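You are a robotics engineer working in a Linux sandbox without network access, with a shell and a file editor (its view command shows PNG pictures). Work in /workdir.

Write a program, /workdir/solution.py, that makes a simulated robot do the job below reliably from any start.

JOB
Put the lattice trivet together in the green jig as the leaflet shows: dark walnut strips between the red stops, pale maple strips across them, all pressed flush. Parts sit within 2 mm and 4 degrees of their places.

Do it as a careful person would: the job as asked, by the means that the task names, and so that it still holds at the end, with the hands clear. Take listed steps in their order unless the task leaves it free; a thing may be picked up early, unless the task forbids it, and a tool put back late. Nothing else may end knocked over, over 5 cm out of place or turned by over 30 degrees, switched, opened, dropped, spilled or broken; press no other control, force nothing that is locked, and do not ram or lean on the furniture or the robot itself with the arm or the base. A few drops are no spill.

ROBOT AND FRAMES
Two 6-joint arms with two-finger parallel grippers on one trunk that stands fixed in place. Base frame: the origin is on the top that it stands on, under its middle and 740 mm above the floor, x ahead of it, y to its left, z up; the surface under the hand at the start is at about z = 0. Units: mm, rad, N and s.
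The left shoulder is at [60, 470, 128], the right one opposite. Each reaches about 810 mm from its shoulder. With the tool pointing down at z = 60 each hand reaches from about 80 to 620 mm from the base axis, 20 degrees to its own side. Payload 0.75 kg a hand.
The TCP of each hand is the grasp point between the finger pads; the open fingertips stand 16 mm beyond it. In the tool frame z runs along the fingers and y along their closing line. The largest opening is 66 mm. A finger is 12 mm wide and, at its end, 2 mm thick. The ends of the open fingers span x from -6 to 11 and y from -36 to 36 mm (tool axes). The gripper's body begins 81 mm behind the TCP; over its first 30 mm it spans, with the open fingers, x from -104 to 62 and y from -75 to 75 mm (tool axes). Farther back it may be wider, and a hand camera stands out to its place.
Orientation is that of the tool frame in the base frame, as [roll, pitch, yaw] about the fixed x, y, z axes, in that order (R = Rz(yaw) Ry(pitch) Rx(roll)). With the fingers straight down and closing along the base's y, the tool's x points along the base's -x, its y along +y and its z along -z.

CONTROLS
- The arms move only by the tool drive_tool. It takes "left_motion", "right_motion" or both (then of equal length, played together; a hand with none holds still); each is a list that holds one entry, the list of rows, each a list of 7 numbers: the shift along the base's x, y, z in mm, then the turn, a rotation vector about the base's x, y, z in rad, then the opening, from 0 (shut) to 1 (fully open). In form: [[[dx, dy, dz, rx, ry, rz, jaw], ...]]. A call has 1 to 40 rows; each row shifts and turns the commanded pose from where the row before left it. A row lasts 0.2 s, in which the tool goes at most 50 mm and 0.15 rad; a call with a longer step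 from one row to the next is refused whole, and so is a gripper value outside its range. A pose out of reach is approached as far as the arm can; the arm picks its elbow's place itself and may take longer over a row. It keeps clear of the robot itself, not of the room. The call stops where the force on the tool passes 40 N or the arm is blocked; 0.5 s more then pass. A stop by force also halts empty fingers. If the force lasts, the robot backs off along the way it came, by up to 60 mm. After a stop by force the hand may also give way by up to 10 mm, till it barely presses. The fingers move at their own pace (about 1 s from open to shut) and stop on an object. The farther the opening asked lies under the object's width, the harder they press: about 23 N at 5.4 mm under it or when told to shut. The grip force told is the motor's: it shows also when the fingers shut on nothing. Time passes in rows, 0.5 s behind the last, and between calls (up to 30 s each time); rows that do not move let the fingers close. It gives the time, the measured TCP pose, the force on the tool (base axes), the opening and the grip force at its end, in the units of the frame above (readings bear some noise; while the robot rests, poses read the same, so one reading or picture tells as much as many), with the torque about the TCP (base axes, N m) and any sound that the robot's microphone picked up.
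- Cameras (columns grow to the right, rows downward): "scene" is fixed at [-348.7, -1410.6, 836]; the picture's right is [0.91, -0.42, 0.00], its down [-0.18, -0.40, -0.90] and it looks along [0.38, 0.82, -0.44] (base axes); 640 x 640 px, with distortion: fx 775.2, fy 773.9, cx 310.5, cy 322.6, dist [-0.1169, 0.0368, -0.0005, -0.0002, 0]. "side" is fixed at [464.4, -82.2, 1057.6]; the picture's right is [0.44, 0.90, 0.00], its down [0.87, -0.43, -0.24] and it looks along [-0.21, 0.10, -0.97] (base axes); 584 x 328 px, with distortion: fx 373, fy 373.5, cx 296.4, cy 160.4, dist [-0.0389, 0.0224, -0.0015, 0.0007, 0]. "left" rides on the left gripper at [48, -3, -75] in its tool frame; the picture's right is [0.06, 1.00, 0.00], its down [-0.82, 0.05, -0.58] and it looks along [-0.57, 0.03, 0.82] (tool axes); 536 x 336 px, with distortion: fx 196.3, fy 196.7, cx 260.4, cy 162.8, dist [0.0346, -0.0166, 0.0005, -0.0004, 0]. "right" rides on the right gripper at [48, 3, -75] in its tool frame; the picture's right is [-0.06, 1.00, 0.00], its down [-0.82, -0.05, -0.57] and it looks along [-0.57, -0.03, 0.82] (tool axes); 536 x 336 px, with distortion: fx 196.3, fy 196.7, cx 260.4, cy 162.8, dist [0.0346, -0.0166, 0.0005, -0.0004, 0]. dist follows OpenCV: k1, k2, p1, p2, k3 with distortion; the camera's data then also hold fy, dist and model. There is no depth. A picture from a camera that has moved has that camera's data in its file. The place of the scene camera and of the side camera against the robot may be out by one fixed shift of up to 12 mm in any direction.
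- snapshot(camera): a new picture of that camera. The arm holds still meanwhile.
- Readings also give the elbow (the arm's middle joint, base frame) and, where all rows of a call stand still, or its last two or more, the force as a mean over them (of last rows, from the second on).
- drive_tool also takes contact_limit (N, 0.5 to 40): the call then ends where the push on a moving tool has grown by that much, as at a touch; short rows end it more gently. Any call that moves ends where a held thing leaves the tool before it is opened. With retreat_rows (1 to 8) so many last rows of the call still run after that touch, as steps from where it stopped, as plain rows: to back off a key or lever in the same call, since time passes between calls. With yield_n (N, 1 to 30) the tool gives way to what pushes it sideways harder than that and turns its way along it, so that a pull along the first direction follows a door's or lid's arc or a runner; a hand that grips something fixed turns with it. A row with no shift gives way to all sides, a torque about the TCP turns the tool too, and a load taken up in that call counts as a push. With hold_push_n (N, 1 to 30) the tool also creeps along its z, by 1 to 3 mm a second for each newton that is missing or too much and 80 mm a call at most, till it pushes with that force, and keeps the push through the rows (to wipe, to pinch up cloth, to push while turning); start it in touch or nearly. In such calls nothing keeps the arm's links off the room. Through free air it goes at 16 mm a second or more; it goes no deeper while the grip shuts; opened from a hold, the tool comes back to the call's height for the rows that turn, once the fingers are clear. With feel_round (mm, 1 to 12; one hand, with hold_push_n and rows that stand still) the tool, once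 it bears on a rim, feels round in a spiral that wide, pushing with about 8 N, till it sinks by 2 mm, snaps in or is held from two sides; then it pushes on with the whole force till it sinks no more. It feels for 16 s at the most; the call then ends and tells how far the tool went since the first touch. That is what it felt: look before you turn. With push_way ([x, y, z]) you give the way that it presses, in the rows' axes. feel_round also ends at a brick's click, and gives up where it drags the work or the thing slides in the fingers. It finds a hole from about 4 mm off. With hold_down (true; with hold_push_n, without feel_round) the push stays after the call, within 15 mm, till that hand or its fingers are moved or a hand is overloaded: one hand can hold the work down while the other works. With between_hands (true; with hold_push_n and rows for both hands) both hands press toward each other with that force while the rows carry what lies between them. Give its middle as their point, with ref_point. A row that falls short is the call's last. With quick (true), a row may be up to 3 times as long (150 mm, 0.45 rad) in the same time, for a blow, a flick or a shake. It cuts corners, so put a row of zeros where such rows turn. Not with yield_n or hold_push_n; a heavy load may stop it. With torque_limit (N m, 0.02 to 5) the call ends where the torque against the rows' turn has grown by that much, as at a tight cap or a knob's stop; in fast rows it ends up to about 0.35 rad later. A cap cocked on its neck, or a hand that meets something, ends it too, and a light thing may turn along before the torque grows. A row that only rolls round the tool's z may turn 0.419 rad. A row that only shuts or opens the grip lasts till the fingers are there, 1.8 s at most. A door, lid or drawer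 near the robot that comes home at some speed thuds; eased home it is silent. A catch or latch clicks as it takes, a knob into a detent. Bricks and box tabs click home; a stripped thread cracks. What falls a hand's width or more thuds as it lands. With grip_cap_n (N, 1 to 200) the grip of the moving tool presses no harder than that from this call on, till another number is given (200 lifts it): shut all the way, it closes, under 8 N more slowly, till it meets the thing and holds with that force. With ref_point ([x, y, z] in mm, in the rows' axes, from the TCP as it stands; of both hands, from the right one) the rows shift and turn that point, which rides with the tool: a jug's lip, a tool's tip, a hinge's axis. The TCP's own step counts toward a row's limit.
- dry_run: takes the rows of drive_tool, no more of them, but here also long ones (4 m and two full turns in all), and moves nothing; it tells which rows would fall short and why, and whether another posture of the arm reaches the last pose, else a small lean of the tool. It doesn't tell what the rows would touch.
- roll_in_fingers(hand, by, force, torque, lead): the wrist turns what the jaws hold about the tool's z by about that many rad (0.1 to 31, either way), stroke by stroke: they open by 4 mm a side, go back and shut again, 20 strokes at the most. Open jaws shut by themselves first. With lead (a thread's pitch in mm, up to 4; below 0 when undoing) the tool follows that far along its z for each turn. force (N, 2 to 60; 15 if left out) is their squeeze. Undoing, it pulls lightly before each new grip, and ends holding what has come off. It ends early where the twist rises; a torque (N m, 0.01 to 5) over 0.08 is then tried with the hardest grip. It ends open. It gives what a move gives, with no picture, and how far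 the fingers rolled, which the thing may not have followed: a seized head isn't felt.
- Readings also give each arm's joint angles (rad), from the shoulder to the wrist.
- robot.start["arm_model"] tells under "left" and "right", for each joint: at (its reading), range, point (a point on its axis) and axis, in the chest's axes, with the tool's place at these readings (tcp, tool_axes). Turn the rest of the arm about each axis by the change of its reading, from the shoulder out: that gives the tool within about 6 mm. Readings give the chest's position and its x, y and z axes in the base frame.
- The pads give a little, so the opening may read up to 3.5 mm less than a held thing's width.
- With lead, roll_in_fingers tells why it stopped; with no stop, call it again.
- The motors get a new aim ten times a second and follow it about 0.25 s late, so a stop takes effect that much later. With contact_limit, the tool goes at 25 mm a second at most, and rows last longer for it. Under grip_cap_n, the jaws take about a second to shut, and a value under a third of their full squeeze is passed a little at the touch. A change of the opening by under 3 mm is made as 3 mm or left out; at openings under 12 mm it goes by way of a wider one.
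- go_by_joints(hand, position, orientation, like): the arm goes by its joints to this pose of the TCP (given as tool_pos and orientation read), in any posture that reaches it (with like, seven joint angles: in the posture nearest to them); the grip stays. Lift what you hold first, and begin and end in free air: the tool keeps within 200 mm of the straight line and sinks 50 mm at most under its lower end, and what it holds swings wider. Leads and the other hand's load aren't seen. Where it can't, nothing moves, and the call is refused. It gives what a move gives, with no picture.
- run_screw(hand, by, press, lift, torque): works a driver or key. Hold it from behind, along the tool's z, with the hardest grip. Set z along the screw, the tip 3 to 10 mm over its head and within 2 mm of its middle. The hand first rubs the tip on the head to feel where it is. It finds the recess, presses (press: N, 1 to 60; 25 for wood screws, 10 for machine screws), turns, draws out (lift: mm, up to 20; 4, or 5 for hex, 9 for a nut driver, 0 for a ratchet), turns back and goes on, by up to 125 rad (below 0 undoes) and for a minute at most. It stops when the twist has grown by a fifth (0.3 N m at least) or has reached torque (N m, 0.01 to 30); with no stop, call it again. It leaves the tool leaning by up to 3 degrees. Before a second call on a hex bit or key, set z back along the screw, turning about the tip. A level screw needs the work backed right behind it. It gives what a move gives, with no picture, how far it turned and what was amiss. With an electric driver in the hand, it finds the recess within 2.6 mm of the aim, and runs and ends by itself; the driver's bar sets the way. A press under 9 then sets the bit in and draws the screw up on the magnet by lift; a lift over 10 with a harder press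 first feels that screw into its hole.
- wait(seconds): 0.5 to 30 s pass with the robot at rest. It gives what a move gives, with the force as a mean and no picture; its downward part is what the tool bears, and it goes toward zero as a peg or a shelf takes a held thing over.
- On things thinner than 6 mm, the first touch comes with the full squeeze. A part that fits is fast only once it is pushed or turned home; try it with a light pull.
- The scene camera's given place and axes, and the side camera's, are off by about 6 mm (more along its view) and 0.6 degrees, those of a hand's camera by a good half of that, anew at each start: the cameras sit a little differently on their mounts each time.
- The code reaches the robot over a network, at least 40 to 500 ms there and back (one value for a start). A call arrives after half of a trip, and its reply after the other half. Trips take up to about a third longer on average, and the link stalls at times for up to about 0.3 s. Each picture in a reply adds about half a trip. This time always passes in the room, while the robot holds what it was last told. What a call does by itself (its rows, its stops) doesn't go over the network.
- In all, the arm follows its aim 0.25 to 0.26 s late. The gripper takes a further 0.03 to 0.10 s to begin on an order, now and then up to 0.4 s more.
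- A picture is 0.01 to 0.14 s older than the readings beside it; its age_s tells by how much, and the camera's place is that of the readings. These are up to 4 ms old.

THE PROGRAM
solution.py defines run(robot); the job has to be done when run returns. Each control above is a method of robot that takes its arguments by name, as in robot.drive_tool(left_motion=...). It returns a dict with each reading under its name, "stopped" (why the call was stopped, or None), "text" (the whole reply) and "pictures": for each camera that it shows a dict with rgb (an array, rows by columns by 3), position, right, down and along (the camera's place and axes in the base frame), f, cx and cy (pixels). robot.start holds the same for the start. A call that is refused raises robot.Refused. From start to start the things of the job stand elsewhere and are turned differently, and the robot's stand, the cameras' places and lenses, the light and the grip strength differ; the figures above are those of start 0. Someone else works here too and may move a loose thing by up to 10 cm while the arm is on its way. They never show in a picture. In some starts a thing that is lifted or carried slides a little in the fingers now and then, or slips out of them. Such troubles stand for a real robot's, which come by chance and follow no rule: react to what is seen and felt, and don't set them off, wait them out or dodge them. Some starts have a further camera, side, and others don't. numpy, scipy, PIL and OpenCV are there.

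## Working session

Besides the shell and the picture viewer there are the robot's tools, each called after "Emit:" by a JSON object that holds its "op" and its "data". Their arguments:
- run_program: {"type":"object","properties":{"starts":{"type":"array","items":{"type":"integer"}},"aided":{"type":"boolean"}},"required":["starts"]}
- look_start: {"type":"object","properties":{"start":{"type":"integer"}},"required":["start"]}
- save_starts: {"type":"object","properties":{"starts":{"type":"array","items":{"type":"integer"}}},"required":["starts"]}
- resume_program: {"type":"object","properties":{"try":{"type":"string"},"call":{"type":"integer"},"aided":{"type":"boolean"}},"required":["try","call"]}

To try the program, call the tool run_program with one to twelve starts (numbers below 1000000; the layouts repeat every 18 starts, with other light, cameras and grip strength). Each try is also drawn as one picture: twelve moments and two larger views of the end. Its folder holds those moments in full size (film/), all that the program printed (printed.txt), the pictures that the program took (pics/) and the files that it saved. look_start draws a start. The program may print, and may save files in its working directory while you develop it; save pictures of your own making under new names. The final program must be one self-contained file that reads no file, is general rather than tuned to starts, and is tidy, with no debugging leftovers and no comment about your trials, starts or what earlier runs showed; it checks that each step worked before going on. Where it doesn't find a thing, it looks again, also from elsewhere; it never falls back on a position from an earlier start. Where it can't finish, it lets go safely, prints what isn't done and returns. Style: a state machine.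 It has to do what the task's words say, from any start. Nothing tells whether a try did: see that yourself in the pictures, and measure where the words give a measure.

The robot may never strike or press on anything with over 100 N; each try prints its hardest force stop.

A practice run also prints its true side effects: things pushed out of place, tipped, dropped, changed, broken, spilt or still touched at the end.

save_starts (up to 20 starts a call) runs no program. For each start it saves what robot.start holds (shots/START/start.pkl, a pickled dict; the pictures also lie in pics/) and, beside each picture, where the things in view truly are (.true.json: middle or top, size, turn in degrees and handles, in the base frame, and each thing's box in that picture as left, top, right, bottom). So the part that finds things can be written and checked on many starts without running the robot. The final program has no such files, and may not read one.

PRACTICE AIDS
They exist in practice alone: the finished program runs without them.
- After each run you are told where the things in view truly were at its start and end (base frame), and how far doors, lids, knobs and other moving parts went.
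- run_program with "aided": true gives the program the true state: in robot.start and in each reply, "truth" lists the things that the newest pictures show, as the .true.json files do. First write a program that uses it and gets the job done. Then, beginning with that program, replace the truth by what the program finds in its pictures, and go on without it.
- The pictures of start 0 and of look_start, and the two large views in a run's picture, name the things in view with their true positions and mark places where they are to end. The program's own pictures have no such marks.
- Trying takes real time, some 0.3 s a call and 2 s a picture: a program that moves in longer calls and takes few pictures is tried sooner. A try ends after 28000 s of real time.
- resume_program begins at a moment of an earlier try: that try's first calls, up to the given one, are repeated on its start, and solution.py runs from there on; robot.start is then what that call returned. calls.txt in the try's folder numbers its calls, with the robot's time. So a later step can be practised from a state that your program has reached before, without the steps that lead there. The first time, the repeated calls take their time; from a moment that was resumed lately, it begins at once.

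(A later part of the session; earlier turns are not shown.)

Emit:
{"op": "run_program", "data": {"starts": [412,413,414,415,416,417,418,419,420,421,422,423]}}

```text
start 412: the program ran to its end; ended at 4968 s after 1825 calls; force stops 0; side effects: none; picture: runs/039_start412/film.png
truly, at the start (base frame, mm): long walnut strip middle [317.0, 37.0, 9.0], turned 8.0 degrees; long walnut strip middle [380.0, 133.0, 9.0], turned 3.0 degrees; long walnut strip middle [355.0, 185.0, 9.0], turned -3.0 degrees; short walnut strip middle [292.0, 87.0, 9.0], turned 2.0 degrees; short walnut strip middle [284.0, 255.0, 9.0], turned 15.0 degrees; long maple strip middle [348.0, -288.0, 9.0], turned 1.0 degrees; long maple strip middle [475.0, -381.0, 9.0], turned 2.0 degrees; long maple strip middle [348.0, -434.0, 9.0], turned 11.0 degrees; short maple strip middle [302.0, -337.0, 9.0], turned -2.0 degrees; short maple strip middle [486.0, -545.0, 9.0], turned 7.0 degrees; leaflet middle [623.0, -55.0, 133.0], turned -92.0 degrees; buffing cloth middle [390.0, 415.0, 21.0], its own corners [[401.0, 412.0, 1.0], [413.0, 489.0, 1.0], [317.0, 429.0, 1.0], [355.0, 295.0, 10.0]], 19% lying open
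truly, at the end (base frame, mm): long walnut strip middle [329.0, -120.0, 21.0], turned 90.0 degrees; long walnut strip middle [371.0, -120.0, 21.0], turned -90.0 degrees; long walnut strip middle [413.0, -120.0, 21.0], turned -90.0 degrees; short walnut strip middle [231.0, -108.0, 16.0], turned -127.0 degrees; short walnut strip middle [287.0, -120.0, 21.0], turned -90.0 degrees; long maple strip middle [348.0, -288.0, 9.0], turned 1.0 degrees; long maple strip middle [475.0, -381.0, 9.0], turned 2.0 degrees; long maple strip middle [348.0, -434.0, 9.0], turned 11.0 degrees; short maple strip middle [302.0, -337.0, 9.0], turned -2.0 degrees; short maple strip middle [375.0, -486.0, 9.0], turned 0.0 degrees; buffing cloth middle [390.0, 415.0, 21.0], its own corners [[401.0, 412.0, 1.0], [413.0, 489.0, 1.0], [317.0, 429.0, 1.0], [355.0, 295.0, 10.0]], 19% lying open; cork rubbing block middle [516.0, 760.0, 25.0], turned -70.0 degrees; tread board middle [246.0, -836.0, 9.0], turned -1.0 degrees
The strip no longer lies as it did.
The short walnut strip in row -2 is not in its place.
SURVEY: the arm fell short of its aim
The short walnut strip in row -2 is not in its place.
The short walnut strip in row -2 is not in its place.
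No strip for the next slot is in sight and in reach.
No strip for the next slot is in sight and in reach.
No strip for the next slot is in sight and in reach.
No strip for the next slot is in sight and in reach.
No strip for the next slot is in sight and in reach.
No strip for the next slot is in sight and in reach.
No strip for the next slot is in sight and in reach.
No strip for the next slot is in sight and in reach.
No strip for the next slot is in sight and in reach.
No strip for the next slot is in sight and in reach.
No strip for the next slot is in sight and in reach.
No strip for the next slot is in sight and in reach.
No strip for the next slot is in sight and in reach.
No strip for the next slot is in sight and in reach.
No strip for the next slot is in sight and in reach.
No strip for the next slot is in sight and in reach.
No strip for the next slot is in sight and in reach.
Not done: the short walnut strip in row +2.
Not done: the long maple strip in row +0.
Not done: the long maple strip in row -1.
Not done: the long maple strip in row +1.
Not done: the short maple strip in row -2.
Not done: the short maple strip in row +2.

start 413: the program ran to its end; ended at 681 s after 464 calls; force stops 0; side effects: none; picture: runs/039_start413/film.png
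truly, at the start (base frame, mm): long walnut strip middle [290.0, 150.0, 9.0], turned -5.0 degrees; long walnut strip middle [261.0, 229.0, 9.0], turned -3.0 degrees; long walnut strip middle [242.0, 275.0, 9.0], turned -6.0 degrees; short walnut strip middle [250.0, 191.0, 9.0], turned -1.0 degrees; short walnut strip middle [173.0, 376.0, 9.0], turned 7.0 degrees; long maple strip middle [249.0, -184.0, 9.0], turned 5.0 degrees; long maple strip middle [223.0, -268.0, 9.0], turned -1.0 degrees; long maple strip middle [268.0, -326.0, 9.0], turned -4.0 degrees; short maple strip middle [224.0, -226.0, 9.0], turned -1.0 degrees; short maple strip middle [295.0, -433.0, 9.0], turned 125.0 degrees; leaflet middle [520.0, -13.0, 133.0], turned -86.0 degrees; buffing cloth middle [290.0, 515.0, 21.0], its own corners [[301.0, 512.0, 1.0], [313.0, 589.0, 1.0], [217.0, 529.0, 1.0], [255.0, 395.0, 10.0]], 19% lying open
truly, at the end (base frame, mm): long walnut strip middle [313.0, -20.0, 21.0], turned -90.0 degrees; long walnut strip middle [271.0, -20.0, 21.0], turned -90.0 degrees; long walnut strip middle [229.0, -20.0, 21.0], turned -90.0 degrees; short walnut strip middle [187.0, -20.0, 21.0], turned -90.0 degrees; short walnut strip middle [355.0, -20.0, 21.0], turned 90.0 degrees; long maple strip middle [271.0, -62.0, 21.0], turned 0.0 degrees; long maple strip middle [270.0, -20.0, 21.0], turned 0.0 degrees; long maple strip middle [270.0, 22.0, 21.0], turned 0.0 degrees; short maple strip middle [271.0, -104.0, 21.0], turned 0.0 degrees; short maple strip middle [271.0, 64.0, 21.0], turned -180.0 degrees; buffing cloth middle [290.0, 515.0, 21.0], its own corners [[301.0, 512.0, 1.0], [313.0, 589.0, 1.0], [217.0, 529.0, 1.0], [255.0, 395.0, 10.0]], 19% lying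 open; tread board middle [146.0, -736.0, 9.0], turned -1.0 degrees
All ten strips lie flush in their places.

start 414: the program ran to its end; ended at 747 s after 482 calls; force stops 0; side effects: none; picture: runs/039_start414/film.png
truly, at the start (base frame, mm): long walnut strip middle [330.0, 139.0, 9.0], turned 0.0 degrees; long walnut strip middle [330.0, 232.0, 9.0], turned 5.0 degrees; long walnut strip middle [351.0, 292.0, 9.0], turned -1.0 degrees; short walnut strip middle [324.0, 174.0, 9.0], turned -3.0 degrees; short walnut strip middle [354.0, 354.0, 9.0], turned -9.0 degrees; long maple strip middle [328.0, -174.0, 9.0], turned 1.0 degrees; long maple strip middle [368.0, -265.0, 9.0], turned 5.0 degrees; long maple strip middle [314.0, -329.0, 9.0], turned 2.0 degrees; short maple strip middle [250.0, -223.0, 9.0], turned -180.0 degrees; short maple strip middle [253.0, -429.0, 9.0], turned 129.0 degrees; leaflet middle [616.0, 21.0, 133.0], turned -86.0 degrees; buffing cloth middle [390.0, 515.0, 21.0], its own corners [[401.0, 512.0, 1.0], [413.0, 589.0, 1.0], [316.0, 529.0, 1.0], [355.0, 395.0, 10.0]], 19% lying open
truly, at the end (base frame, mm): long walnut strip middle [413.0, -20.0, 21.0], turned -90.0 degrees; long walnut strip middle [329.0, -20.0, 21.0], turned -90.0 degrees; long walnut strip middle [371.0, -20.0, 21.0], turned -90.0 degrees; short walnut strip middle [286.0, -20.0, 21.0], turned -90.0 degrees; short walnut strip middle [455.0, -20.0, 21.0], turned -90.0 degrees; long maple strip middle [371.0, -62.0, 21.0], turned 0.0 degrees; long maple strip middle [371.0, -20.0, 21.0], turned 0.0 degrees; long maple strip middle [371.0, 22.0, 21.0], turned 0.0 degrees; short maple strip middle [371.0, -104.0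, 21.0], turned -180.0 degrees; short maple strip middle [371.0, 64.0, 21.0], turned 0.0 degrees; buffing cloth middle [390.0, 515.0, 21.0], its own corners [[401.0, 512.0, 1.0], [413.0, 589.0, 1.0], [316.0, 529.0, 1.0], [355.0, 395.0, 10.0]], 19% lying open; tread board middle [246.0, -736.0, 9.0], turned 0.0 degrees
All ten strips lie flush in their places.

start 415: the program ran to its end; ended at 947 s after 561 calls; force stops 0; side effects: none; picture: runs/039_start415/film.png
truly, at the start (base frame, mm): long walnut strip middle [412.0, 144.0, 9.0], turned 1.0 degrees; long walnut strip middle [402.0, 230.0, 9.0], turned 2.0 degrees; long walnut strip middle [338.0, 289.0, 9.0], turned -2.0 degrees; short walnut strip middle [324.0, 179.0, 9.0], turned -2.0 degrees; short walnut strip middle [428.0, 343.0, 9.0], turned 11.0 degrees; long maple strip middle [231.0, -164.0, 9.0], turned -10.0 degrees; long maple strip middle [371.0, -288.0, 9.0], turned 0.0 degrees; long maple strip middle [359.0, -321.0, 9.0], turned 0.0 degrees; short maple strip middle [427.0, -186.0, 9.0], turned -11.0 degrees; short maple strip middle [269.0, -394.0, 9.0], turned 4.0 degrees; leaflet middle [631.0, -2.0, 133.0], turned -89.0 degrees; buffing cloth middle [390.0, 515.0, 21.0], its own corners [[401.0, 512.0, 1.0], [413.0, 589.0, 1.0], [316.0, 529.0, 1.0], [355.0, 395.0, 10.0]], 19% lying open
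truly, at the end (base frame, mm): long walnut strip middle [413.0, -19.0, 21.0], turned -90.0 degrees; long walnut strip middle [371.0, -19.0, 21.0], turned -90.0 degrees; long walnut strip middle [329.0, -19.0, 21.0], turned -90.0 degrees; short walnut strip middle [287.0, -20.0, 21.0], turned -90.0 degrees; short walnut strip middle [455.0, -20.0, 21.0], turned -90.0 degrees; long maple strip middle [371.0, -20.0, 21.0], turned 0.0 degrees; long maple strip middle [371.0, -62.0, 21.0], turned 0.0 degrees; long maple strip middle [371.0, 22.0, 21.0], turned 0.0 degrees; short maple strip middle [371.0, -104.0, 21.0], turned 0.0 degrees; short maple strip middle [370.0, 65.0, 21.0], turned -180.0 degrees; buffing cloth middle [390.0, 515.0, 21.0], its own corners [[401.0, 512.0, 1.0], [413.0, 589.0, 1.0], [316.0, 529.0, 1.0], [355.0, 395.0, 10.0]], 19% lying open; tread board middle [246.0, -736.0, 9.0], turned 0.0 degrees
No strip for the next slot is in sight and in reach.
The strip has shifted in the fingers.
CARRY: stopped in row 10 (left hand): the held thing left the tool; the commanded pose is now the measured one
All ten strips lie flush in their places.

start 416: the program ran to its end; ended at 692 s after 480 calls; force stops 0; side effects: none; picture: runs/039_start416/film.png
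truly, at the start (base frame, mm): long walnut strip middle [188.0, 138.0, 9.0], turned 10.0 degrees; long walnut strip middle [276.0, 240.0, 9.0], turned -5.0 degrees; long walnut strip middle [226.0, 282.0, 9.0], turned -1.0 degrees; short walnut strip middle [212.0, 198.0, 9.0], turned 1.0 degrees; short walnut strip middle [304.0, 324.0, 9.0], turned 11.0 degrees; long maple strip middle [143.0, -183.0, 9.0], turned -10.0 degrees; long maple strip middle [267.0, -279.0, 9.0], turned 0.0 degrees; long maple strip middle [208.0, -340.0, 9.0], turned 1.0 degrees; short maple strip middle [175.0, -237.0, 9.0], turned -6.0 degrees; short maple strip middle [340.0, -470.0, 9.0], turned -120.0 degrees; leaflet middle [517.0, 42.0, 133.0], turned -86.0 degrees; buffing cloth middle [290.0, 515.0, 21.0], its own corners [[301.0, 512.0, 1.0], [313.0, 589.0, 1.0], [216.0, 529.0, 1.0], [255.0, 395.0, 10.0]], 19% lying open
truly, at the end (base frame, mm): long walnut strip middle [313.0, -19.0, 21.0], turned -90.0 degrees; long walnut strip middle [271.0, -19.0, 21.0], turned -90.0 degrees; long walnut strip middle [229.0, -20.0, 21.0], turned -90.0 degrees; short walnut strip middle [186.0, -20.0, 21.0], turned -90.0 degrees; short walnut strip middle [355.0, -20.0, 21.0], turned -90.0 degrees; long maple strip middle [271.0, -20.0, 21.0], turned -180.0 degrees; long maple strip middle [271.0, -62.0, 21.0], turned 0.0 degrees; long maple strip middle [271.0, 22.0, 21.0], turned -180.0 degrees; short maple strip middle [271.0, -104.0, 21.0], turned 0.0 degrees; short maple strip middle [270.0, 65.0, 21.0], turned 0.0 degrees; buffing cloth middle [290.0, 515.0, 21.0], its own corners [[301.0, 512.0, 1.0], [313.0, 589.0, 1.0], [216.0, 529.0, 1.0], [255.0, 395.0, 10.0]], 19%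 lying open; tread board middle [146.0, -736.0, 9.0], turned 0.0 degrees
The strip no longer lies as it did.
The strip has shifted in the fingers.
All ten strips lie flush in their places.

start 417: the program ran to its end; ended at 889 s after 593 calls; force stops 0; side effects: none; picture: runs/039_start417/film.png
truly, at the start (base frame, mm): long walnut strip middle [366.0, 39.0, 9.0], turned 0.0 degrees; long walnut strip middle [403.0, 137.0, 9.0], turned -1.0 degrees; long walnut strip middle [333.0, 191.0, 9.0], turned 3.0 degrees; short walnut strip middle [393.0, 89.0, 9.0], turned -6.0 degrees; short walnut strip middle [478.0, 258.0, 9.0], turned -1.0 degrees; long maple strip middle [301.0, -275.0, 9.0], turned -11.0 degrees; long maple strip middle [344.0, -386.0, 9.0], turned -2.0 degrees; long maple strip middle [407.0, -451.0, 9.0], turned -12.0 degrees; short maple strip middle [302.0, -347.0, 9.0], turned 2.0 degrees; short maple strip middle [417.0, -584.0, 9.0], turned -143.0 degrees; leaflet middle [622.0, -125.0, 133.0], turned -90.0 degrees; buffing cloth middle [390.0, 415.0, 21.0], its own corners [[401.0, 412.0, 1.0], [413.0, 489.0, 1.0], [317.0, 429.0, 1.0], [355.0, 295.0, 10.0]], 19% lying open
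truly, at the end (base frame, mm): long walnut strip middle [371.0, -120.0, 21.0], turned 90.0 degrees; long walnut strip middle [413.0, -120.0, 21.0], turned -90.0 degrees; long walnut strip middle [329.0, -120.0, 21.0], turned -90.0 degrees; short walnut strip middle [287.0, -120.0, 21.0], turned -90.0 degrees; short walnut strip middle [455.0, -120.0, 21.0], turned -90.0 degrees; long maple strip middle [371.0, -162.0, 21.0], turned 0.0 degrees; long maple strip middle [371.0, -120.0, 21.0], turned 0.0 degrees; long maple strip middle [371.0, -78.0, 21.0], turned 0.0 degrees; short maple strip middle [370.0, -204.0, 21.0], turned 0.0 degrees; short maple strip middle [371.0, -36.0, 21.0], turned -180.0 degrees; buffing cloth middle [390.0, 415.0, 21.0], its own corners [[401.0, 412.0, 1.0], [413.0, 489.0, 1.0], [317.0, 429.0, 1.0], [355.0, 295.0, 10.0]], 19% lying open; tread board middle [246.0, -836.0, 9.0], turned -1.0 degrees
The strip no longer lies as it did.
The strip has shifted in the fingers.
The strip has shifted in the fingers.
All ten strips lie flush in their places.

start 418: the program ran to its end; ended at 1344 s after 643 calls; force stops 0; side effects: none; picture: runs/039_start418/film.png
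truly, at the start (base frame, mm): long walnut strip middle [321.0, -8.0, 9.0], turned 6.0 degrees; long walnut strip middle [352.0, 98.0, 9.0], turned -2.0 degrees; long walnut strip middle [359.0, 131.0, 9.0], turned 0.0 degrees; short walnut strip middle [392.0, 33.0, 9.0], turned 0.0 degrees; short walnut strip middle [245.0, 170.0, 9.0], turned -3.0 degrees; long maple strip middle [308.0, -328.0, 9.0], turned -11.0 degrees; long maple strip middle [394.0, -434.0, 9.0], turned 1.0 degrees; long maple strip middle [391.0, -493.0, 9.0], turned 13.0 degrees; short maple strip middle [392.0, -384.0, 9.0], turned -5.0 degrees; short maple strip middle [362.0, -617.0, 9.0], turned -5.0 degrees; leaflet middle [619.0, -159.0, 133.0], turned -94.0 degrees; buffing cloth middle [390.0, 365.0, 21.0], its own corners [[401.0, 362.0, 1.0], [413.0, 439.0, 1.0], [317.0, 379.0, 1.0], [355.0, 245.0, 10.0]], 19% lying open
truly, at the end (base frame, mm): long walnut strip middle [329.0, -170.0, 21.0], turned 90.0 degrees; long walnut strip middle [371.0, -170.0, 21.0], turned 90.0 degrees; long walnut strip middle [413.0, -170.0, 21.0], turned 90.0 degrees; short walnut strip middle [287.0, -170.0, 21.0], turned 90.0 degrees; short walnut strip middle [455.0, -170.0, 21.0], turned -90.0 degrees; long maple strip middle [370.0, -212.0, 21.0], turned 0.0 degrees; long maple strip middle [371.0, -170.0, 21.0], turned 0.0 degrees; long maple strip middle [371.0, -128.0, 21.0], turned 0.0 degrees; short maple strip middle [370.0, -255.0, 21.0], turned 0.0 degrees; short maple strip middle [370.0, -86.0, 21.0], turned 0.0 degrees; buffing cloth middle [390.0, 365.0, 21.0], its own corners [[401.0, 362.0, 1.0], [413.0, 439.0, 1.0], [317.0, 379.0, 1.0], [355.0, 245.0, 10.0]], 19% lying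 open; cork rubbing block middle [516.0, 710.0, 25.0], turned -70.0 degrees; wax pot middle [341.0, 825.0, 27.0], turned -90.0 degrees; tung oil bottle middle [461.0, 830.0, 47.0], turned -90.0 degrees; leaflet middle [619.0, -159.0, 133.0], turned -94.0 degrees
The strip no longer lies as it did.
CARRY: stopped in row 15 (right hand): the held thing left the tool; the commanded pose is now the measured one
CARRY: stopped in row 8 (right hand): the held thing left the tool; the commanded pose is now the measured one
The strip has shifted in the fingers.
All ten strips lie flush in their places.

start 419: the program ran to its end; ended at 652 s after 469 calls; force stops 0; side effects: none; picture: runs/039_start419/film.png
truly, at the start (base frame, mm): long walnut strip middle [384.0, 206.0, 9.0], turned 177.0 degrees; long walnut strip middle [360.0, 293.0, 9.0], turned 1.0 degrees; long walnut strip middle [428.0, 348.0, 9.0], turned 0.0 degrees; short walnut strip middle [334.0, 257.0, 9.0], turned -4.0 degrees; short walnut strip middle [433.0, 434.0, 9.0], turned 10.0 degrees; long maple strip middle [367.0, -134.0, 9.0], turned 0.0 degrees; long maple strip middle [381.0, -220.0, 9.0], turned -4.0 degrees; long maple strip middle [348.0, -301.0, 9.0], turned -4.0 degrees; short maple strip middle [457.0, -181.0, 9.0], turned 0.0 degrees; short maple strip middle [363.0, -406.0, 9.0], turned -24.0 degrees; leaflet middle [627.0, 73.0, 133.0], turned -91.0 degrees; buffing cloth middle [390.0, 565.0, 21.0], its own corners [[401.0, 562.0, 1.0], [413.0, 639.0, 1.0], [317.0, 579.0, 1.0], [355.0, 445.0, 10.0]], 19% lying open
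truly, at the end (base frame, mm): long walnut strip middle [329.0, 30.0, 21.0], turned 90.0 degrees; long walnut strip middle [371.0, 30.0, 21.0], turned -90.0 degrees; long walnut strip middle [413.0, 30.0, 21.0], turned -90.0 degrees; short walnut strip middle [287.0, 30.0, 21.0], turned -90.0 degrees; short walnut strip middle [455.0, 30.0, 21.0], turned -90.0 degrees; long maple strip middle [371.0, -12.0, 21.0], turned 0.0 degrees; long maple strip middle [371.0, 30.0, 21.0], turned 0.0 degrees; long maple strip middle [371.0, 72.0, 21.0], turned 180.0 degrees; short maple strip middle [371.0, -54.0, 21.0], turned 0.0 degrees; short maple strip middle [371.0, 114.0, 21.0], turned 180.0 degrees; buffing cloth middle [390.0, 565.0, 21.0], its own corners [[401.0, 562.0, 1.0], [413.0, 639.0, 1.0], [317.0, 579.0, 1.0], [355.0, 445.0, 10.0]], 19% lying open; tread board middle [246.0, -686.0, 9.0], turned -1.0 degrees; leg board middle [301.0, -855.0, 60.0], turned -92.0 degrees
All ten strips lie flush in their places.

start 420: the program ran to its end; ended at 806 s after 520 calls; force stops 0; side effects: none; picture: runs/039_start420/film.png
truly, at the start (base frame, mm): long walnut strip middle [260.0, 89.0, 9.0], turned -3.0 degrees; long walnut strip middle [313.0, 190.0, 9.0], turned -4.0 degrees; long walnut strip middle [296.0, 226.0, 9.0], turned 0.0 degrees; short walnut strip middle [236.0, 135.0, 9.0], turned 10.0 degrees; short walnut strip middle [296.0, 286.0, 9.0], turned -13.0 degrees; long maple strip middle [237.0, -245.0, 9.0], turned 0.0 degrees; long maple strip middle [242.0, -330.0, 9.0], turned -6.0 degrees; long maple strip middle [255.0, -379.0, 9.0], turned -2.0 degrees; short maple strip middle [250.0, -281.0, 9.0],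 turned -1.0 degrees; short maple strip middle [317.0, -426.0, 9.0], turned 14.0 degrees; leaflet middle [530.0, -131.0, 133.0], turned -90.0 degrees; buffing cloth middle [290.0, 465.0, 21.0], its own corners [[301.0, 462.0, 1.0], [313.0, 539.0, 1.0], [216.0, 479.0, 1.0], [255.0, 345.0, 10.0]], 19% lying open
truly, at the end (base frame, mm): long walnut strip middle [313.0, -70.0, 21.0], turned -90.0 degrees; long walnut strip middle [229.0, -70.0, 21.0], turned -90.0 degrees; long walnut strip middle [271.0, -70.0, 21.0], turned -90.0 degrees; short walnut strip middle [187.0, -70.0, 21.0], turned -90.0 degrees; short walnut strip middle [355.0, -70.0, 21.0], turned -90.0 degrees; long maple strip middle [271.0, -112.0, 21.0], turned 0.0 degrees; long maple strip middle [271.0, -70.0, 21.0], turned 0.0 degrees; long maple strip middle [271.0, -28.0, 21.0], turned -180.0 degrees; short maple strip middle [271.0, -154.0, 21.0], turned 0.0 degrees; short maple strip middle [270.0, 14.0, 21.0], turned 0.0 degrees; buffing cloth middle [290.0, 465.0, 21.0], its own corners [[301.0, 462.0, 1.0], [313.0, 539.0, 1.0], [216.0, 479.0, 1.0], [255.0, 345.0, 10.0]], 19% lying open; leaflet middle [530.0, -131.0, 133.0], turned -90.0 degrees; tread board middle [146.0, -786.0, 9.0], turned 0.0 degrees
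CARRY: stopped in row 7 (left hand): the held thing left the tool; the commanded pose is now the measured one
All ten strips lie flush in their places.

start 421: the program ran to its end; ended at 818 s after 595 calls; force stops 0; side effects: none; picture: runs/039_start421/film.png
truly, at the start (base frame, mm): long walnut strip middle [358.0, 200.0, 9.0], turned -4.0 degrees; long walnut strip middle [321.0, 298.0, 9.0], turned -1.0 degrees; long walnut strip middle [360.0, 341.0, 9.0], turned 2.0 degrees; short walnut strip middle [322.0, 261.0, 9.0], turned -1.0 degrees; short walnut strip middle [278.0, 398.0, 9.0], turned -17.0 degrees; long maple strip middle [330.0, -136.0, 9.0], turned 3.0 degrees; long maple strip middle [371.0, -235.0, 9.0], turned 2.0 degrees; long maple strip middle [359.0, -271.0, 9.0], turned 0.0 degrees; short maple strip middle [284.0, -185.0, 9.0], turned 4.0 degrees; short maple strip middle [385.0, -364.0, 9.0], turned -120.0 degrees; leaflet middle [630.0, 20.0, 133.0], turned -89.0 degrees; buffing cloth middle [390.0, 565.0, 21.0], its own corners [[401.0, 562.0, 1.0], [413.0, 639.0, 1.0], [317.0, 579.0, 1.0], [355.0, 445.0, 10.0]], 19% lying open
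truly, at the end (base frame, mm): long walnut strip middle [413.0, 30.0, 21.0], turned -90.0 degrees; long walnut strip middle [329.0, 30.0, 21.0], turned -90.0 degrees; long walnut strip middle [371.0, 30.0, 21.0], turned -90.0 degrees; short walnut strip middle [287.0, 30.0, 21.0], turned -90.0 degrees; short walnut strip middle [455.0, 30.0, 21.0], turned -90.0 degrees; long maple strip middle [371.0, -12.0, 21.0], turned 0.0 degrees; long maple strip middle [371.0, 30.0, 21.0], turned 0.0 degrees; long maple strip middle [371.0, 72.0, 21.0], turned 180.0 degrees; short maple strip middle [370.0, -54.0, 21.0], turned 0.0 degrees; short maple strip middle [370.0, 115.0, 21.0], turned 0.0 degrees; buffing cloth middle [390.0, 565.0, 21.0], its own corners [[401.0, 562.0, 1.0], [413.0, 639.0, 1.0], [317.0, 579.0, 1.0], [355.0, 445.0, 10.0]], 19% lying open; tread board middle [246.0, -686.0, 9.0], turned -1.0 degrees; leg board middle [301.0, -855.0, 60.0], turned -92.0 degrees
The long walnut strip in row -1 is not in its place.
CARRY: stopped in row 6 (left hand): the held thing left the tool; the commanded pose is now the measured one
The strip no longer lies as it did.
All ten strips lie flush in their places.

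start 422: the program ran to its end; ended at 658 s after 454 calls; force stops 0; side effects: none; picture: runs/039_start422/film.png
truly, at the start (base frame, mm): long walnut strip middle [363.0, 202.0, 9.0], turned -4.0 degrees; long walnut strip middle [279.0, 283.0, 9.0], turned 1.0 degrees; long walnut strip middle [416.0, 335.0, 9.0], turned 1.0 degrees; short walnut strip middle [357.0, 245.0, 9.0], turned -2.0 degrees; short walnut strip middle [442.0, 417.0, 9.0], turned 25.0 degrees; long maple strip middle [341.0, -127.0, 9.0], turned 0.0 degrees; long maple strip middle [357.0, -225.0, 9.0], turned 2.0 degrees; long maple strip middle [359.0, -264.0, 9.0], turned 2.0 degrees; short maple strip middle [382.0, -173.0, 9.0], turned 9.0 degrees; short maple strip middle [350.0, -337.0, 9.0], turned -27.0 degrees; leaflet middle [622.0, 52.0, 133.0], turned -89.0 degrees; buffing cloth middle [390.0, 565.0, 21.0], its own corners [[401.0, 562.0, 1.0], [413.0, 639.0, 1.0], [317.0, 579.0, 1.0], [355.0, 445.0, 10.0]], 19% lying open
truly, at the end (base frame, mm): long walnut strip middle [371.0, 30.0, 21.0], turned -90.0 degrees; long walnut strip middle [329.0, 30.0, 21.0], turned -90.0 degrees; long walnut strip middle [413.0, 30.0, 21.0], turned -90.0 degrees; short walnut strip middle [287.0, 30.0, 21.0], turned -90.0 degrees; short walnut strip middle [455.0, 30.0, 21.0], turned -90.0 degrees; long maple strip middle [371.0, -12.0, 21.0], turned 0.0 degrees; long maple strip middle [371.0, 30.0, 21.0], turned 0.0 degrees; long maple strip middle [371.0, 72.0, 21.0], turned -180.0 degrees; short maple strip middle [371.0, -54.0, 21.0], turned 0.0 degrees; short maple strip middle [370.0, 115.0, 21.0], turned -180.0 degrees; buffing cloth middle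 [390.0, 565.0, 21.0], its own corners [[401.0, 562.0, 1.0], [413.0, 639.0, 1.0], [317.0, 579.0, 1.0], [355.0, 445.0, 10.0]], 19% lying open; tread board middle [246.0, -686.0, 9.0], turned -1.0 degrees; leg board middle [301.0, -855.0, 60.0], turned -92.0 degrees
All ten strips lie flush in their places.

start 423: the program ran to its end; ended at 767 s after 531 calls; force stops 0; side effects: none; picture: runs/039_start423/film.png
truly, at the start (base frame, mm): long walnut strip middle [359.0, 95.0, 9.0], turned -7.0 degrees; long walnut strip middle [290.0, 196.0, 9.0], turned -3.0 degrees; long walnut strip middle [346.0, 243.0, 9.0], turned 0.0 degrees; short walnut strip middle [335.0, 144.0, 9.0], turned 2.0 degrees; short walnut strip middle [425.0, 294.0, 9.0], turned 16.0 degrees; long maple strip middle [270.0, -217.0, 9.0], turned 0.0 degrees; long maple strip middle [342.0, -317.0, 9.0], turned -3.0 degrees; long maple strip middle [256.0, -397.0, 9.0], turned -4.0 degrees; short maple strip middle [349.0, -275.0, 9.0], turned -1.0 degrees; short maple strip middle [354.0, -471.0, 9.0], turned -167.0 degrees; leaflet middle [580.0, -114.0, 133.0], turned -89.0 degrees; buffing cloth middle [340.0, 465.0, 21.0], its own corners [[351.0, 462.0, 1.0], [363.0, 539.0, 1.0], [267.0, 479.0, 1.0], [305.0, 345.0, 10.0]], 19% lying open
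truly, at the end (base frame, mm): long walnut strip middle [363.0, -70.0, 21.0], turned -90.0 degrees; long walnut strip middle [279.0, -70.0, 21.0], turned -90.0 degrees; long walnut strip middle [321.0, -70.0, 21.0], turned -90.0 degrees; short walnut strip middle [237.0, -70.0, 21.0], turned -90.0 degrees; short walnut strip middle [405.0, -70.0, 21.0], turned -90.0 degrees; long maple strip middle [321.0, -112.0, 21.0], turned 0.0 degrees; long maple strip middle [321.0, -70.0, 21.0], turned 0.0 degrees; long maple strip middle [321.0, -28.0, 21.0], turned 0.0 degrees; short maple strip middle [321.0, -154.0, 21.0], turned 0.0 degrees; short maple strip middle [321.0, 14.0, 21.0], turned 180.0 degrees; buffing cloth middle [340.0, 465.0, 21.0], its own corners [[351.0, 462.0, 1.0], [363.0, 539.0, 1.0], [267.0, 479.0, 1.0], [305.0, 345.0, 10.0]], 19% lying open; tread board middle [196.0, -786.0, 9.0], turned -1.0 degrees; cork rubbing block middle [466.0, 810.0, 25.0], turned -70.0 degrees
GRIP: the arm fell short of its aim
The strip has shifted in the fingers.
All ten strips lie flush in their places.
```

View /workdir/runs/039_start412/film.png

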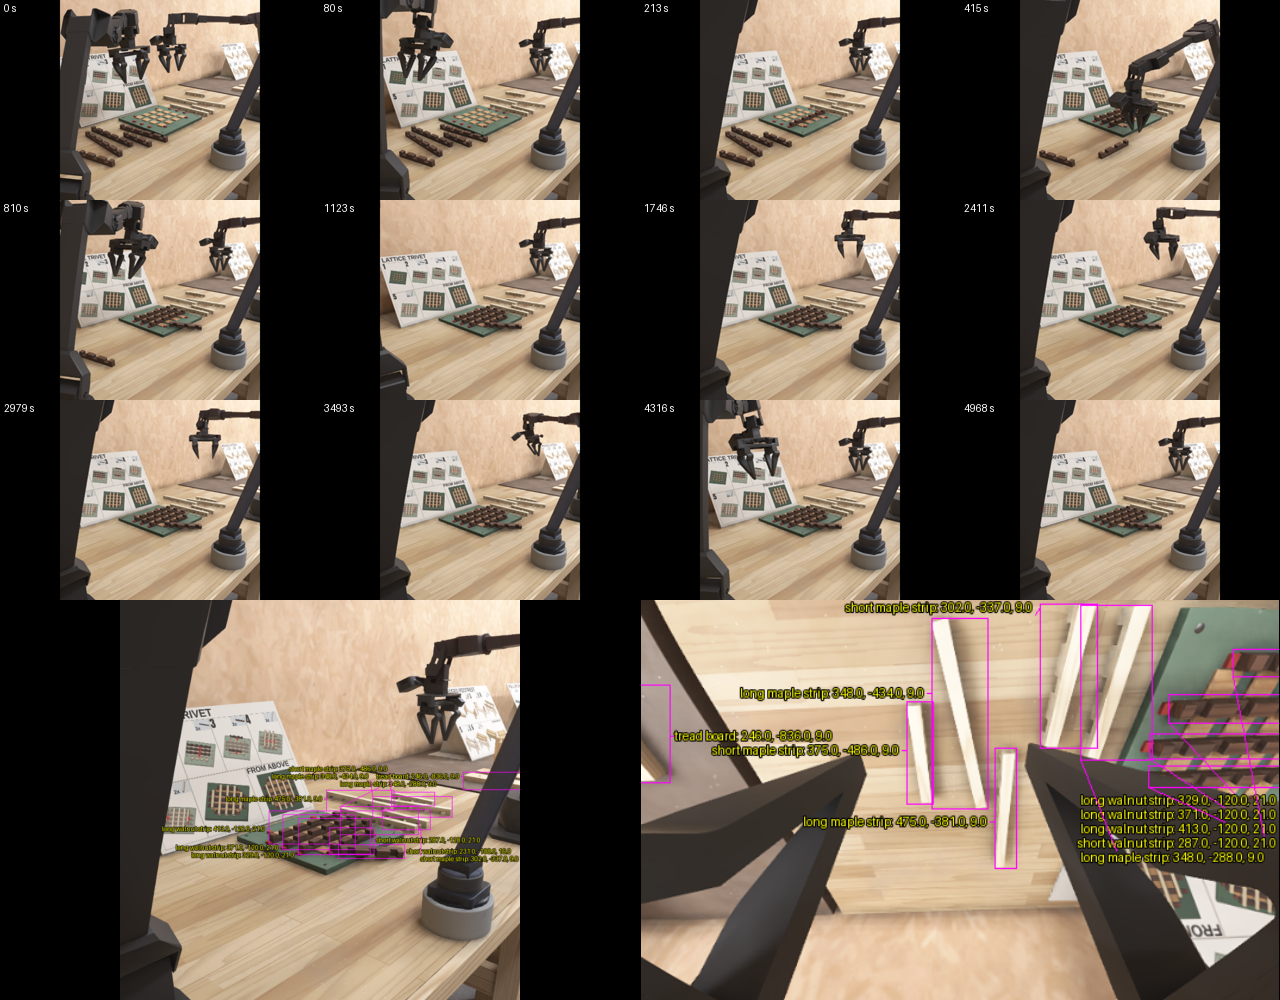

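```bash
cd /workdir && ls runs/039_start412/pics | wc -l; grep -c . runs/039_start412/calls.txt; awk '$2<900' runs/039_start412/calls.txt | awk '{printf "%s:%s:%s ", $1,$2,substr($4,1,4)}' | fold -w 200; ls runs/039_start412/pics | head -200 | tr '\n' ' '
```

```text
1042
1825
1:2.9:go_b 2:5.1:go_b 3:5.3:dry_ 4:9.3:driv 5:9.5:snap 6:10.2:dry_ 7:12.9:driv 8:13.1:snap 9:13.9:dry_ 10:18.7:driv 11:18.9:snap 12:19.7:dry_ 13:22.4:driv 14:22.7:snap 15:23.4:dry_ 16:28.2:driv 17:28.
4:dry_ 18:31.4:driv 19:31.6:snap 20:32.3:dry_ 21:35.1:driv 22:35.3:snap 23:36.1:dry_ 24:41.0:driv 25:41.3:snap 26:42.0:dry_ 27:44.7:driv 28:45.0:snap 29:45.7:dry_ 30:49.1:driv 31:49.3:snap 32:52.3:dry
_ 33:57.0:driv 34:57.4:snap 35:60.6:dry_ 36:63.0:driv 37:63.2:snap 38:64.9:dry_ 39:66.7:driv 40:67.0:dry_ 41:69.1:driv 42:69.4:snap 43:70.6:dry_ 44:72.9:driv 45:73.2:snap 46:75.4:dry_ 47:80.2:driv 48:
80.5:snap 49:82.9:dry_ 50:85.4:driv 51:85.7:snap 52:87.5:dry_ 53:90.1:driv 54:90.3:snap 55:91.3:dry_ 56:94.7:driv 57:94.9:snap 58:96.7:dry_ 59:99.2:driv 60:99.4:snap 61:100.5:dry_ 62:103.5:driv 63:103
.8:dry_ 64:106.5:driv 65:106.8:snap 66:108.0:dry_ 67:110.6:driv 68:110.8:snap 69:112.4:dry_ 70:116.0:driv 71:116.2:snap 72:117.6:dry_ 73:120.2:driv 74:120.4:snap 75:123.0:dry_ 76:124.9:driv 77:125.1:s
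nap 78:127.3:dry_ 79:129.8:driv 80:130.0:snap 81:131.9:dry_ 82:136.7:driv 83:136.9:snap 84:138.8:dry_ 85:141.4:driv 86:141.6:snap 87:143.8:dry_ 88:147.1:driv 89:147.3:snap 90:148.7:dry_ 91:150.1:driv 
92:150.3:snap 93:152.0:dry_ 94:156.8:driv 95:157.0:snap 96:158.6:dry_ 97:160.5:driv 98:160.8:snap 99:163.0:dry_ 100:163.2:dry_ 101:168.6:driv 102:168.9:snap 103:171.0:driv 104:171.3:snap 105:173.7:dri
v 106:174.8:driv 107:176.2:driv 108:178.4:driv 109:178.6:snap 110:183.8:driv 111:185.5:driv 112:185.8:snap 113:188.2:driv 114:190.4:driv 115:192.5:driv 116:194.7:driv 117:196.8:driv 118:198.4:driv 119
:199.7:driv 120:200.0:snap 121:201.3:driv 122:202.5:driv 123:204.2:driv 124:204.5:dry_ 125:206.2:driv 126:206.5:snap 127:208.0:dry_ 128:212.8:driv 129:213.0:dry_ 130:213.3:dry_ 131:216.8:driv 132:217.
1:snap 133:219.2:driv 134:219.4:snap 135:221.6:driv 136:222.7:driv 137:224.0:driv 138:226.2:driv 139:231.7:driv 140:233.5:driv 141:235.4:driv 142:236.6:driv 143:237.8:driv 144:238.9:driv 145:240.7:dri
v 146:241.1:dry_ 147:246.7:driv 148:246.9:dry_ 149:247.2:dry_ 150:252.2:driv 151:252.4:snap 152:254.5:driv 153:254.7:snap 154:256.7:driv 155:258.1:driv 156:260.4:driv 157:264.6:driv 158:264.9:snap 159
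:268.7:driv 160:270.5:driv 161:270.8:snap 162:273.1:driv 163:275.2:driv 164:277.4:driv 165:279.0:driv 166:280.3:driv 167:280.5:snap 168:282.1:driv 169:283.2:driv 170:285.0:driv 171:285.2:dry_ 172:287.
4:driv 173:287.6:snap 174:288.1:dry_ 175:292.9:driv 176:293.1:snap 177:294.3:dry_ 178:297.9:driv 179:298.2:dry_ 180:298.5:dry_ 181:301.4:driv 182:301.6:snap 183:303.8:driv 184:304.0:snap 185:306.1:dri
v 186:307.4:driv 187:309.8:driv 188:315.3:driv 189:317.0:driv 190:319.0:driv 191:320.1:driv 192:321.3:driv 193:322.4:driv 194:324.1:driv 195:324.5:dry_ 196:330.0:driv 197:330.3:dry_ 198:330.5:dry_ 199
:335.1:driv 200:335.3:snap 201:337.4:driv 202:337.7:snap 203:339.8:driv 204:341.2:driv 205:343.6:driv 206:343.9:snap 207:348.4:driv 208:350.2:driv 209:350.4:snap 210:352.8:driv 211:354.4:driv 212:355.
7:driv 213:355.9:snap 214:357.3:driv 215:358.5:driv 216:360.3:driv 217:360.5:dry_ 218:362.2:driv 219:362.4:snap 220:362.9:dry_ 221:367.7:driv 222:367.9:snap 223:369.6:dry_ 224:373.3:driv 225:373.6:dry
_ 226:373.8:dry_ 227:377.6:driv 228:377.8:snap 229:379.9:driv 230:380.2:snap 231:382.3:driv 232:383.6:driv 233:385.9:driv 234:391.6:driv 235:393.3:driv 236:395.3:driv 237:396.5:driv 238:397.6:driv 239
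:399.4:driv 240:401.2:driv 241:401.6:dry_ 242:406.8:driv 243:407.1:dry_ 244:407.3:dry_ 245:412.3:driv 246:412.6:snap 247:414.7:driv 248:415.0:snap 249:415.4:dry_ 250:418.0:driv 251:418.2:snap 252:422.
8:dry_ 253:423.0:dry_ 254:425.0:driv 255:425.3:snap 256:427.7:driv 257:427.9:snap 258:430.0:driv 259:431.1:driv 260:433.2:driv 261:435.2:driv 262:435.4:snap 263:438.7:driv 264:440.5:driv 265:440.7:sna
p 266:443.1:driv 267:444.6:driv 268:445.9:driv 269:446.2:snap 270:447.7:driv 271:448.9:driv 272:449.1:snap 273:451.5:driv 274:453.1:driv 275:454.4:driv 276:454.6:snap 277:456.2:driv 278:457.3:driv 279
:457.6:snap 280:460.0:driv 281:462.2:driv 282:463.7:driv 283:465.1:driv 284:465.4:snap 285:466.7:driv 286:467.9:driv 287:470.2:driv 288:472.8:driv 289:475.7:driv 290:478.6:driv 291:480.4:driv 292:480.
7:dry_ 293:482.6:driv 294:482.9:snap 295:485.2:driv 296:487.3:driv 297:489.4:driv 298:491.6:driv 299:492.9:driv 300:494.3:driv 301:495.4:driv 302:497.2:driv 303:497.4:dry_ 304:499.8:driv 305:500.1:sna
p 306:500.7:dry_ 307:505.4:driv 308:505.7:snap 309:506.2:dry_ 310:511.0:driv 311:511.3:snap 312:511.8:dry_ 313:520.6:driv 314:525.4:driv 315:525.6:snap 316:526.0:dry_ 317:527.4:driv 318:528.7:driv 319
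:528.9:dry_ 320:531.2:driv 321:532.3:go_b 322:532.5:dry_ 323:534.3:driv 324:534.5:snap 325:535.1:dry_ 326:536.3:driv 327:536.5:snap 328:537.0:dry_ 329:538.5:driv 330:538.7:snap 331:539.3:dry_ 332:541.
4:driv 333:541.6:snap 334:543.9:dry_ 335:548.6:driv 336:548.9:snap 337:550.3:dry_ 338:555.0:driv 339:555.3:snap 340:557.3:dry_ 341:562.1:driv 342:562.4:snap 343:567.6:dry_ 344:572.4:driv 345:572.6:sna
p 346:581.3:dry_ 347:583.7:driv 348:583.9:snap 349:594.4:dry_ 350:599.1:driv 351:599.5:snap 352:610.9:dry_ 353:615.6:driv 354:615.9:dry_ 355:618.0:driv 356:618.2:snap 357:620.5:dry_ 358:622.9:driv 359
:623.1:snap 360:629.8:dry_ 361:634.5:driv 362:634.7:snap 363:648.2:dry_ 364:650.7:driv 365:651.0:snap 366:656.6:dry_ 367:659.2:driv 368:659.4:snap 369:664.8:dry_ 370:668.2:driv 371:668.5:snap 372:672.
9:dry_ 373:675.5:driv 374:675.8:snap 375:677.1:dry_ 376:680.0:driv 377:680.3:dry_ 378:683.0:driv 379:683.2:snap 380:688.6:dry_ 381:691.2:driv 382:691.4:snap 383:705.6:dry_ 384:709.1:driv 385:709.4:sna
p 386:711.2:dry_ 387:713.8:driv 388:714.0:snap 389:716.1:dry_ 390:718.0:driv 391:718.3:snap 392:725.0:dry_ 393:727.6:driv 394:727.8:snap 395:733.0:dry_ 396:737.7:driv 397:737.9:snap 398:746.2:dry_ 399
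:748.9:driv 400:749.1:snap 401:760.6:dry_ 402:763.9:driv 403:764.1:snap 404:766.9:dry_ 405:768.3:driv 406:768.6:snap 407:772.9:dry_ 408:777.7:driv 409:778.0:snap 410:781.2:dry_ 411:783.2:driv 412:783.
5:snap 413:787.9:dry_ 414:792.7:driv 415:793.0:dry_ 416:796.7:driv 417:796.9:snap 418:800.7:dry_ 419:803.2:driv 420:803.5:snap 421:809.8:dry_ 422:810.0:dry_ 423:815.6:driv 424:815.8:snap 425:818.1:dri
v 426:818.3:snap 427:820.4:driv 428:821.7:driv 429:824.1:driv 430:830.3:driv 431:832.0:driv 432:834.0:driv 433:835.1:driv 434:836.3:driv 435:837.4:driv 436:839.2:driv 437:839.6:dry_ 438:844.8:driv 439
:845.0:dry_ 440:845.2:dry_ 441:850.2:driv 442:850.5:snap 443:852.6:driv 444:852.8:snap 445:854.9:driv 446:856.3:driv 447:858.6:driv 448:858.9:snap 449:861.6:driv 450:863.4:driv 451:863.6:snap 452:866.
0:driv 453:868.1:driv 454:869.7:driv 455:871.0:driv 456:871.2:snap 457:872.6:driv 458:873.7:driv 459:874.0:snap 460:876.3:driv 461:878.5:driv 462:880.0:driv 463:881.3:driv 464:881.6:snap 465:883.1:dri
v 466:884.3:driv 467:884.6:snap 468:886.9:driv 469:888.5:driv 470:889.8:driv 471:890.0:snap 472:891.4:driv 473:892.5:driv 474:895.1:driv 475:897.8:driv 000_left.json 000_left.png 000_right.json 000_right.png 000_scene.json 000_scene.png 000_side.json 000_side.png 006_left.json 006_left.png 010_left.json 010_left.png 014_left.json 014_left.png 017_left.json 017_left.png 023_right.json 023_right.png 027_right.json 027_right.png 031_right.json 031_right.png 034_right.json 034_right.png 038_right.json 038_right.png 042_right.json 042_right.png 046_right.json 046_right.png 052_left.json 052_left.png 055_left.json 055_left.png 059_left.json 059_left.png 063_left.json 063_left.png 067_left.json 067_left.png 071_left.json 071_left.png 075_left.json 075_left.png 081_right.json 081_right.png 085_right.json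 085_right.png 088_right.json 088_right.png 092_right.json 092_right.png 096_right.json 096_right.png 099_right.json 099_right.png 1000_left.json 1000_left.png 1003_left.json 1003_left.png 1006_left.json 1006_left.png 1009_left.json 1009_left.png 1014_right.json 1014_right.png 1017_right.json 1017_right.png 1020_right.json 1020_right.png 1025_left.json 1025_left.png 1028_left.json 1028_left.png 1032_left.json 1032_left.png 1035_left.json 1035_left.png 1038_left.json 1038_left.png 103_right.json 103_right.png 1043_right.json 1043_right.png 1046_right.json 1046_right.png 1049_right.json 1049_right.png 1052_right.json 1052_right.png 1055_right.json 1055_right.png 1059_right.json 1059_right.png 1062_right.json 1062_right.png 1065_right.json 1065_right.png 1068_right.json 1068_right.png 1071_right.json 1071_right.png 1074_right.json 1074_right.png 1077_right.json 1077_right.png 107_right.json 107_right.png 1080_right.json 1080_right.png 1085_left.json 1085_left.png 1088_left.json 1088_left.png 1091_left.json 1091_left.png 1094_left.json 1094_left.png 1097_left.json 1097_left.png 1100_left.json 1100_left.png 1106_right.json 1106_right.png 1109_right.json 1109_right.png 110_right.json 110_right.png 1112_right.json 1112_right.png 1115_right.json 1115_right.png 1118_right.json 1118_right.png 1123_left.json 1123_left.png 1126_left.json 1126_left.png 1129_left.json 1129_left.png 1132_left.json 1132_left.png 1135_left.json 1135_left.png 1138_left.json 1138_left.png 1141_left.json 1141_left.png 1147_right.json 1147_right.png 114_right.json 114_right.png 1150_right.json 1150_right.png 1153_right.json 1153_right.png 1156_right.json 1156_right.png 1159_right.json 1159_right.png 1162_right.json 1162_right.png 1165_right.json 1165_right.png 1168_right.json 1168_right.png 1171_right.json 1171_right.png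 1174_right.json 1174_right.png 1177_right.json 1177_right.png 117_right.json 117_right.png 1180_right.json 1180_right.png 1185_left.json 1185_left.png 1188_left.json 1188_left.png 1191_left.json 1191_left.png 1195_left.json 1195_left.png 1198_left.json 1198_left.png 1203_right.json 1203_right.png 1206_right.json 1206_right.png 1209_right.json 1209_right.png 1212_right.json 1212_right.png 1215_right.json 1215_right.png 1218_right.json 1218_right.png 121_right.json 121_right.png 
```

```bash
cd /workdir && sed -n 315,442p dev/p5.py
```

```text
            return move.cost + (move.arm is not self.active)

        roomy = itertools.islice((move for move in sorted(moves, key=cost) if has_room(self.bench, move)), 40)
        moves = [each for move in roomy for each in routed(self.bench, move) if each.cost < np.inf]
        for move in sorted(moves, key=cost):
            self.use(move.arm)
            tools = [bed @ move.hold for bed in (move.way[0], move.start, *move.way, move.goal)]
            tools += tipping_stages(move.goal, move.hold) if move.roll else []
            if move.arm.can_follow(move.arm.route(tools, 60, inverse(move.hold))):
                self.move = move
                DEBUG.note("move", move.arm.hand, move.cost, str(move.slot), move.start[:3, 3], heading(move.start) / DEG, move.goal[:3, 3], heading(move.goal) / DEG, move.hold[:3, 3], "roll", move.roll, "way", [apply(inverse(self.bench.jig), w[:3, 3])[:2].round().tolist() for w in move.way])  #DBG
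                return True
        return False

    def put_aside(self, reason):
        """Plans to put the held strip down on the bench, to be gripped anew."""
        arm = self.move.arm
        strip = self.held.at(arm.pose @ self.held.pose)
        holding = Move(0, arm, strip, strip.bed(), inverse(self.held.pose), self.move.roll)
        self.doubt_lattice()
        if not self.choose(moves_aside(self.bench, strip, [holding], self.bench.open_slots())):
            self.move = replace(self.move, slot=None, way=[aloft(self.move.goal)])
        return self.setback(reason, State.CARRY)

    def watch(self, *doubts):
        """Looks at the held strip and the jig; returns the strip where it is now, or None.

        Each doubt is a shift and a turn by which it may have moved in the fingers.
        """
        arm, bench = self.move.arm, self.bench
        picture, camera = bench.look(arm, self.held)
        pose = arm.pose @ self.held.pose
        for shift, turn in doubts:
            expected = self.held.at(pose, spread(pose, shift, turn, apply(arm.pose, TIP)))
            strip = track(picture, camera, expected, bench.fixed() + bench.loose)
            DEBUG.show(picture, camera, [strip], "held", pose)  #DBG
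            DEBUG.note("inhand", gap(inverse(arm.pose) @ strip.pose, self.held.pose) * [1, 1, 1, 57, 57, 57])  #DBG
            if strip.support > 0.65:
                self.held = strip.at(inverse(arm.pose) @ strip.pose)
                return strip
        return None

    def is_ready_to_seat(self):
        """Looks how the strip lies in the fingers; tells whether it can go into its slot like that."""
        move, bench = self.move, self.bench
        if move.arm.width > WIDTH + 1.5 or not self.watch(((3, 0.6, 1.5), (0.7, 2.5, 0.6)), ((8, 1, 5), (2, 7, 1.5))):
            return False
        tool = raised(move.goal, 3) @ inverse(self.held.pose)
        turned = np.linalg.norm(gap(self.held.pose, inverse(move.hold))[3:])
        return (turned < 12 * DEG and move.arm.stretch(tool) < REACH
                and not bench.clashes(tool, GRIP_OPENING, None) and not meets_backdrop(bench.jig, tool))

    def bring(self, pose, speed=8.0, free=True):
        """Takes the held strip to a pose."""
        self.move.arm.go(pose @ inverse(self.held.pose), speed=speed, free=free)

    def felt_miss(self, goal):
        """Where the held strip's ends lie from those of a goal pose, by the arm's readings."""
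        return self.held.at(self.move.arm.pose @ self.held.pose).miss(goal)

    def line_up(self, pose):
        """Approaches a pose of the held strip again and again, till it is met closely."""
        for _ in range(6):
            self.move.arm.approach(pose @ inverse(self.held.pose))
            DEBUG.note("hover", self.felt_miss(pose).ravel())  #DBG
            if (abs(self.felt_miss(pose)) < (0.9, 0.7, 2)).all():
                break

    def land(self, aim, walnut):
        """Lowers the held strip and pushes it down; harder once a maple strip's notches have taken."""
        arm = self.move.arm
        for height in (0,) if walnut else (14, 5):
            self.bring(raised(aim, height), speed=6, free=False)
            DEBUG.note("level", height, self.felt_miss(aim).ravel(), "F", arm.force)  #DBG
            if self.felt_miss(aim)[0, 2] > height + 4:
                break
        arm.push(4, 8, 8)
        DEBUG.note("pushed", self.felt_miss(aim).ravel(), "F", arm.force)  #DBG
        if not walnut and self.felt_miss(aim)[0, 2] < 6:
            for force in (12, 18):
                arm.push(force / 2, force, force)
                DEBUG.note("pushed", self.felt_miss(aim).ravel(), "F", arm.force)  #DBG

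    def slide_home(self, tool, way):
        """Moves the open fingers sideways from a pose and back, so that one pushes the strip against its blocks."""
        arm, play = self.move.arm, (GRIP_OPENING - WIDTH) / 2
        for beyond in (5, 9, 13):
            arm.go(frame((play + beyond) * way) @ tool, speed=4, free=False)
            DEBUG.note("slid", beyond, gap(arm.pose, tool)[:3], "F", arm.force)  #DBG
            if gap(arm.pose, tool)[:3] @ way > play:
                break
        arm.go(tool, speed=4, free=False)

    def let_go(self, inward=np.zeros(3)):
        """Opens the fingers and lifts them.  Given a way, they first slide the strip that way into its place."""
        arm, held = self.move.arm, self.held
        arm.push(0, 0)
        arm.set_opening(GRIP_OPENING)
        self.held = None
        if inward.any():
            self.slide_home(self.move.goal @ inverse(held.pose), inward)
        arm.go(raised(arm.pose, 30), speed=12)

    def press_at(self, point, force):
        """Presses down on a point of the lattice; returns the height at which the fingertips came to rest."""
        bench = self.bench
        poses = [fingers_at(level(*point, heading(bench.jig) + quarter * QUARTER), lean)
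                 for quarter in range(4) for lean in LEAN_COSTS]
        poses = [raised(pose, 35) for pose in poses if not meets_backdrop(bench.jig, pose)]
        for arm, above in self.visit(poses, 0, exact=True):
            bench.look(arm)
            for _ in range(3):
                arm.approach(raised(above, -27))
                DEBUG.note("over", gap(arm.pose, raised(above, -27))[:3])  #DBG
                if np.linalg.norm(gap(arm.pose, above)[:2]) < 2:
                    break
            arm.go(raised(above, -36), speed=5, free=False)
            for share in (0.6, 1):
                arm.push(share * force / 2, share * force, share * force)
                DEBUG.note("pressed", gap(arm.pose, raised(above, -35))[:3], "F", arm.force)  #DBG
            height = apply(arm.pose, TIP)[2]
            arm.push(0, 0)
            arm.go(raised(arm.pose, 25), speed=10)
            return height
        return 0

    def reopen(self, slot, strip):
        """Counts a slot as empty again, and its strip as loose or, if it is not given, as lost."""
```

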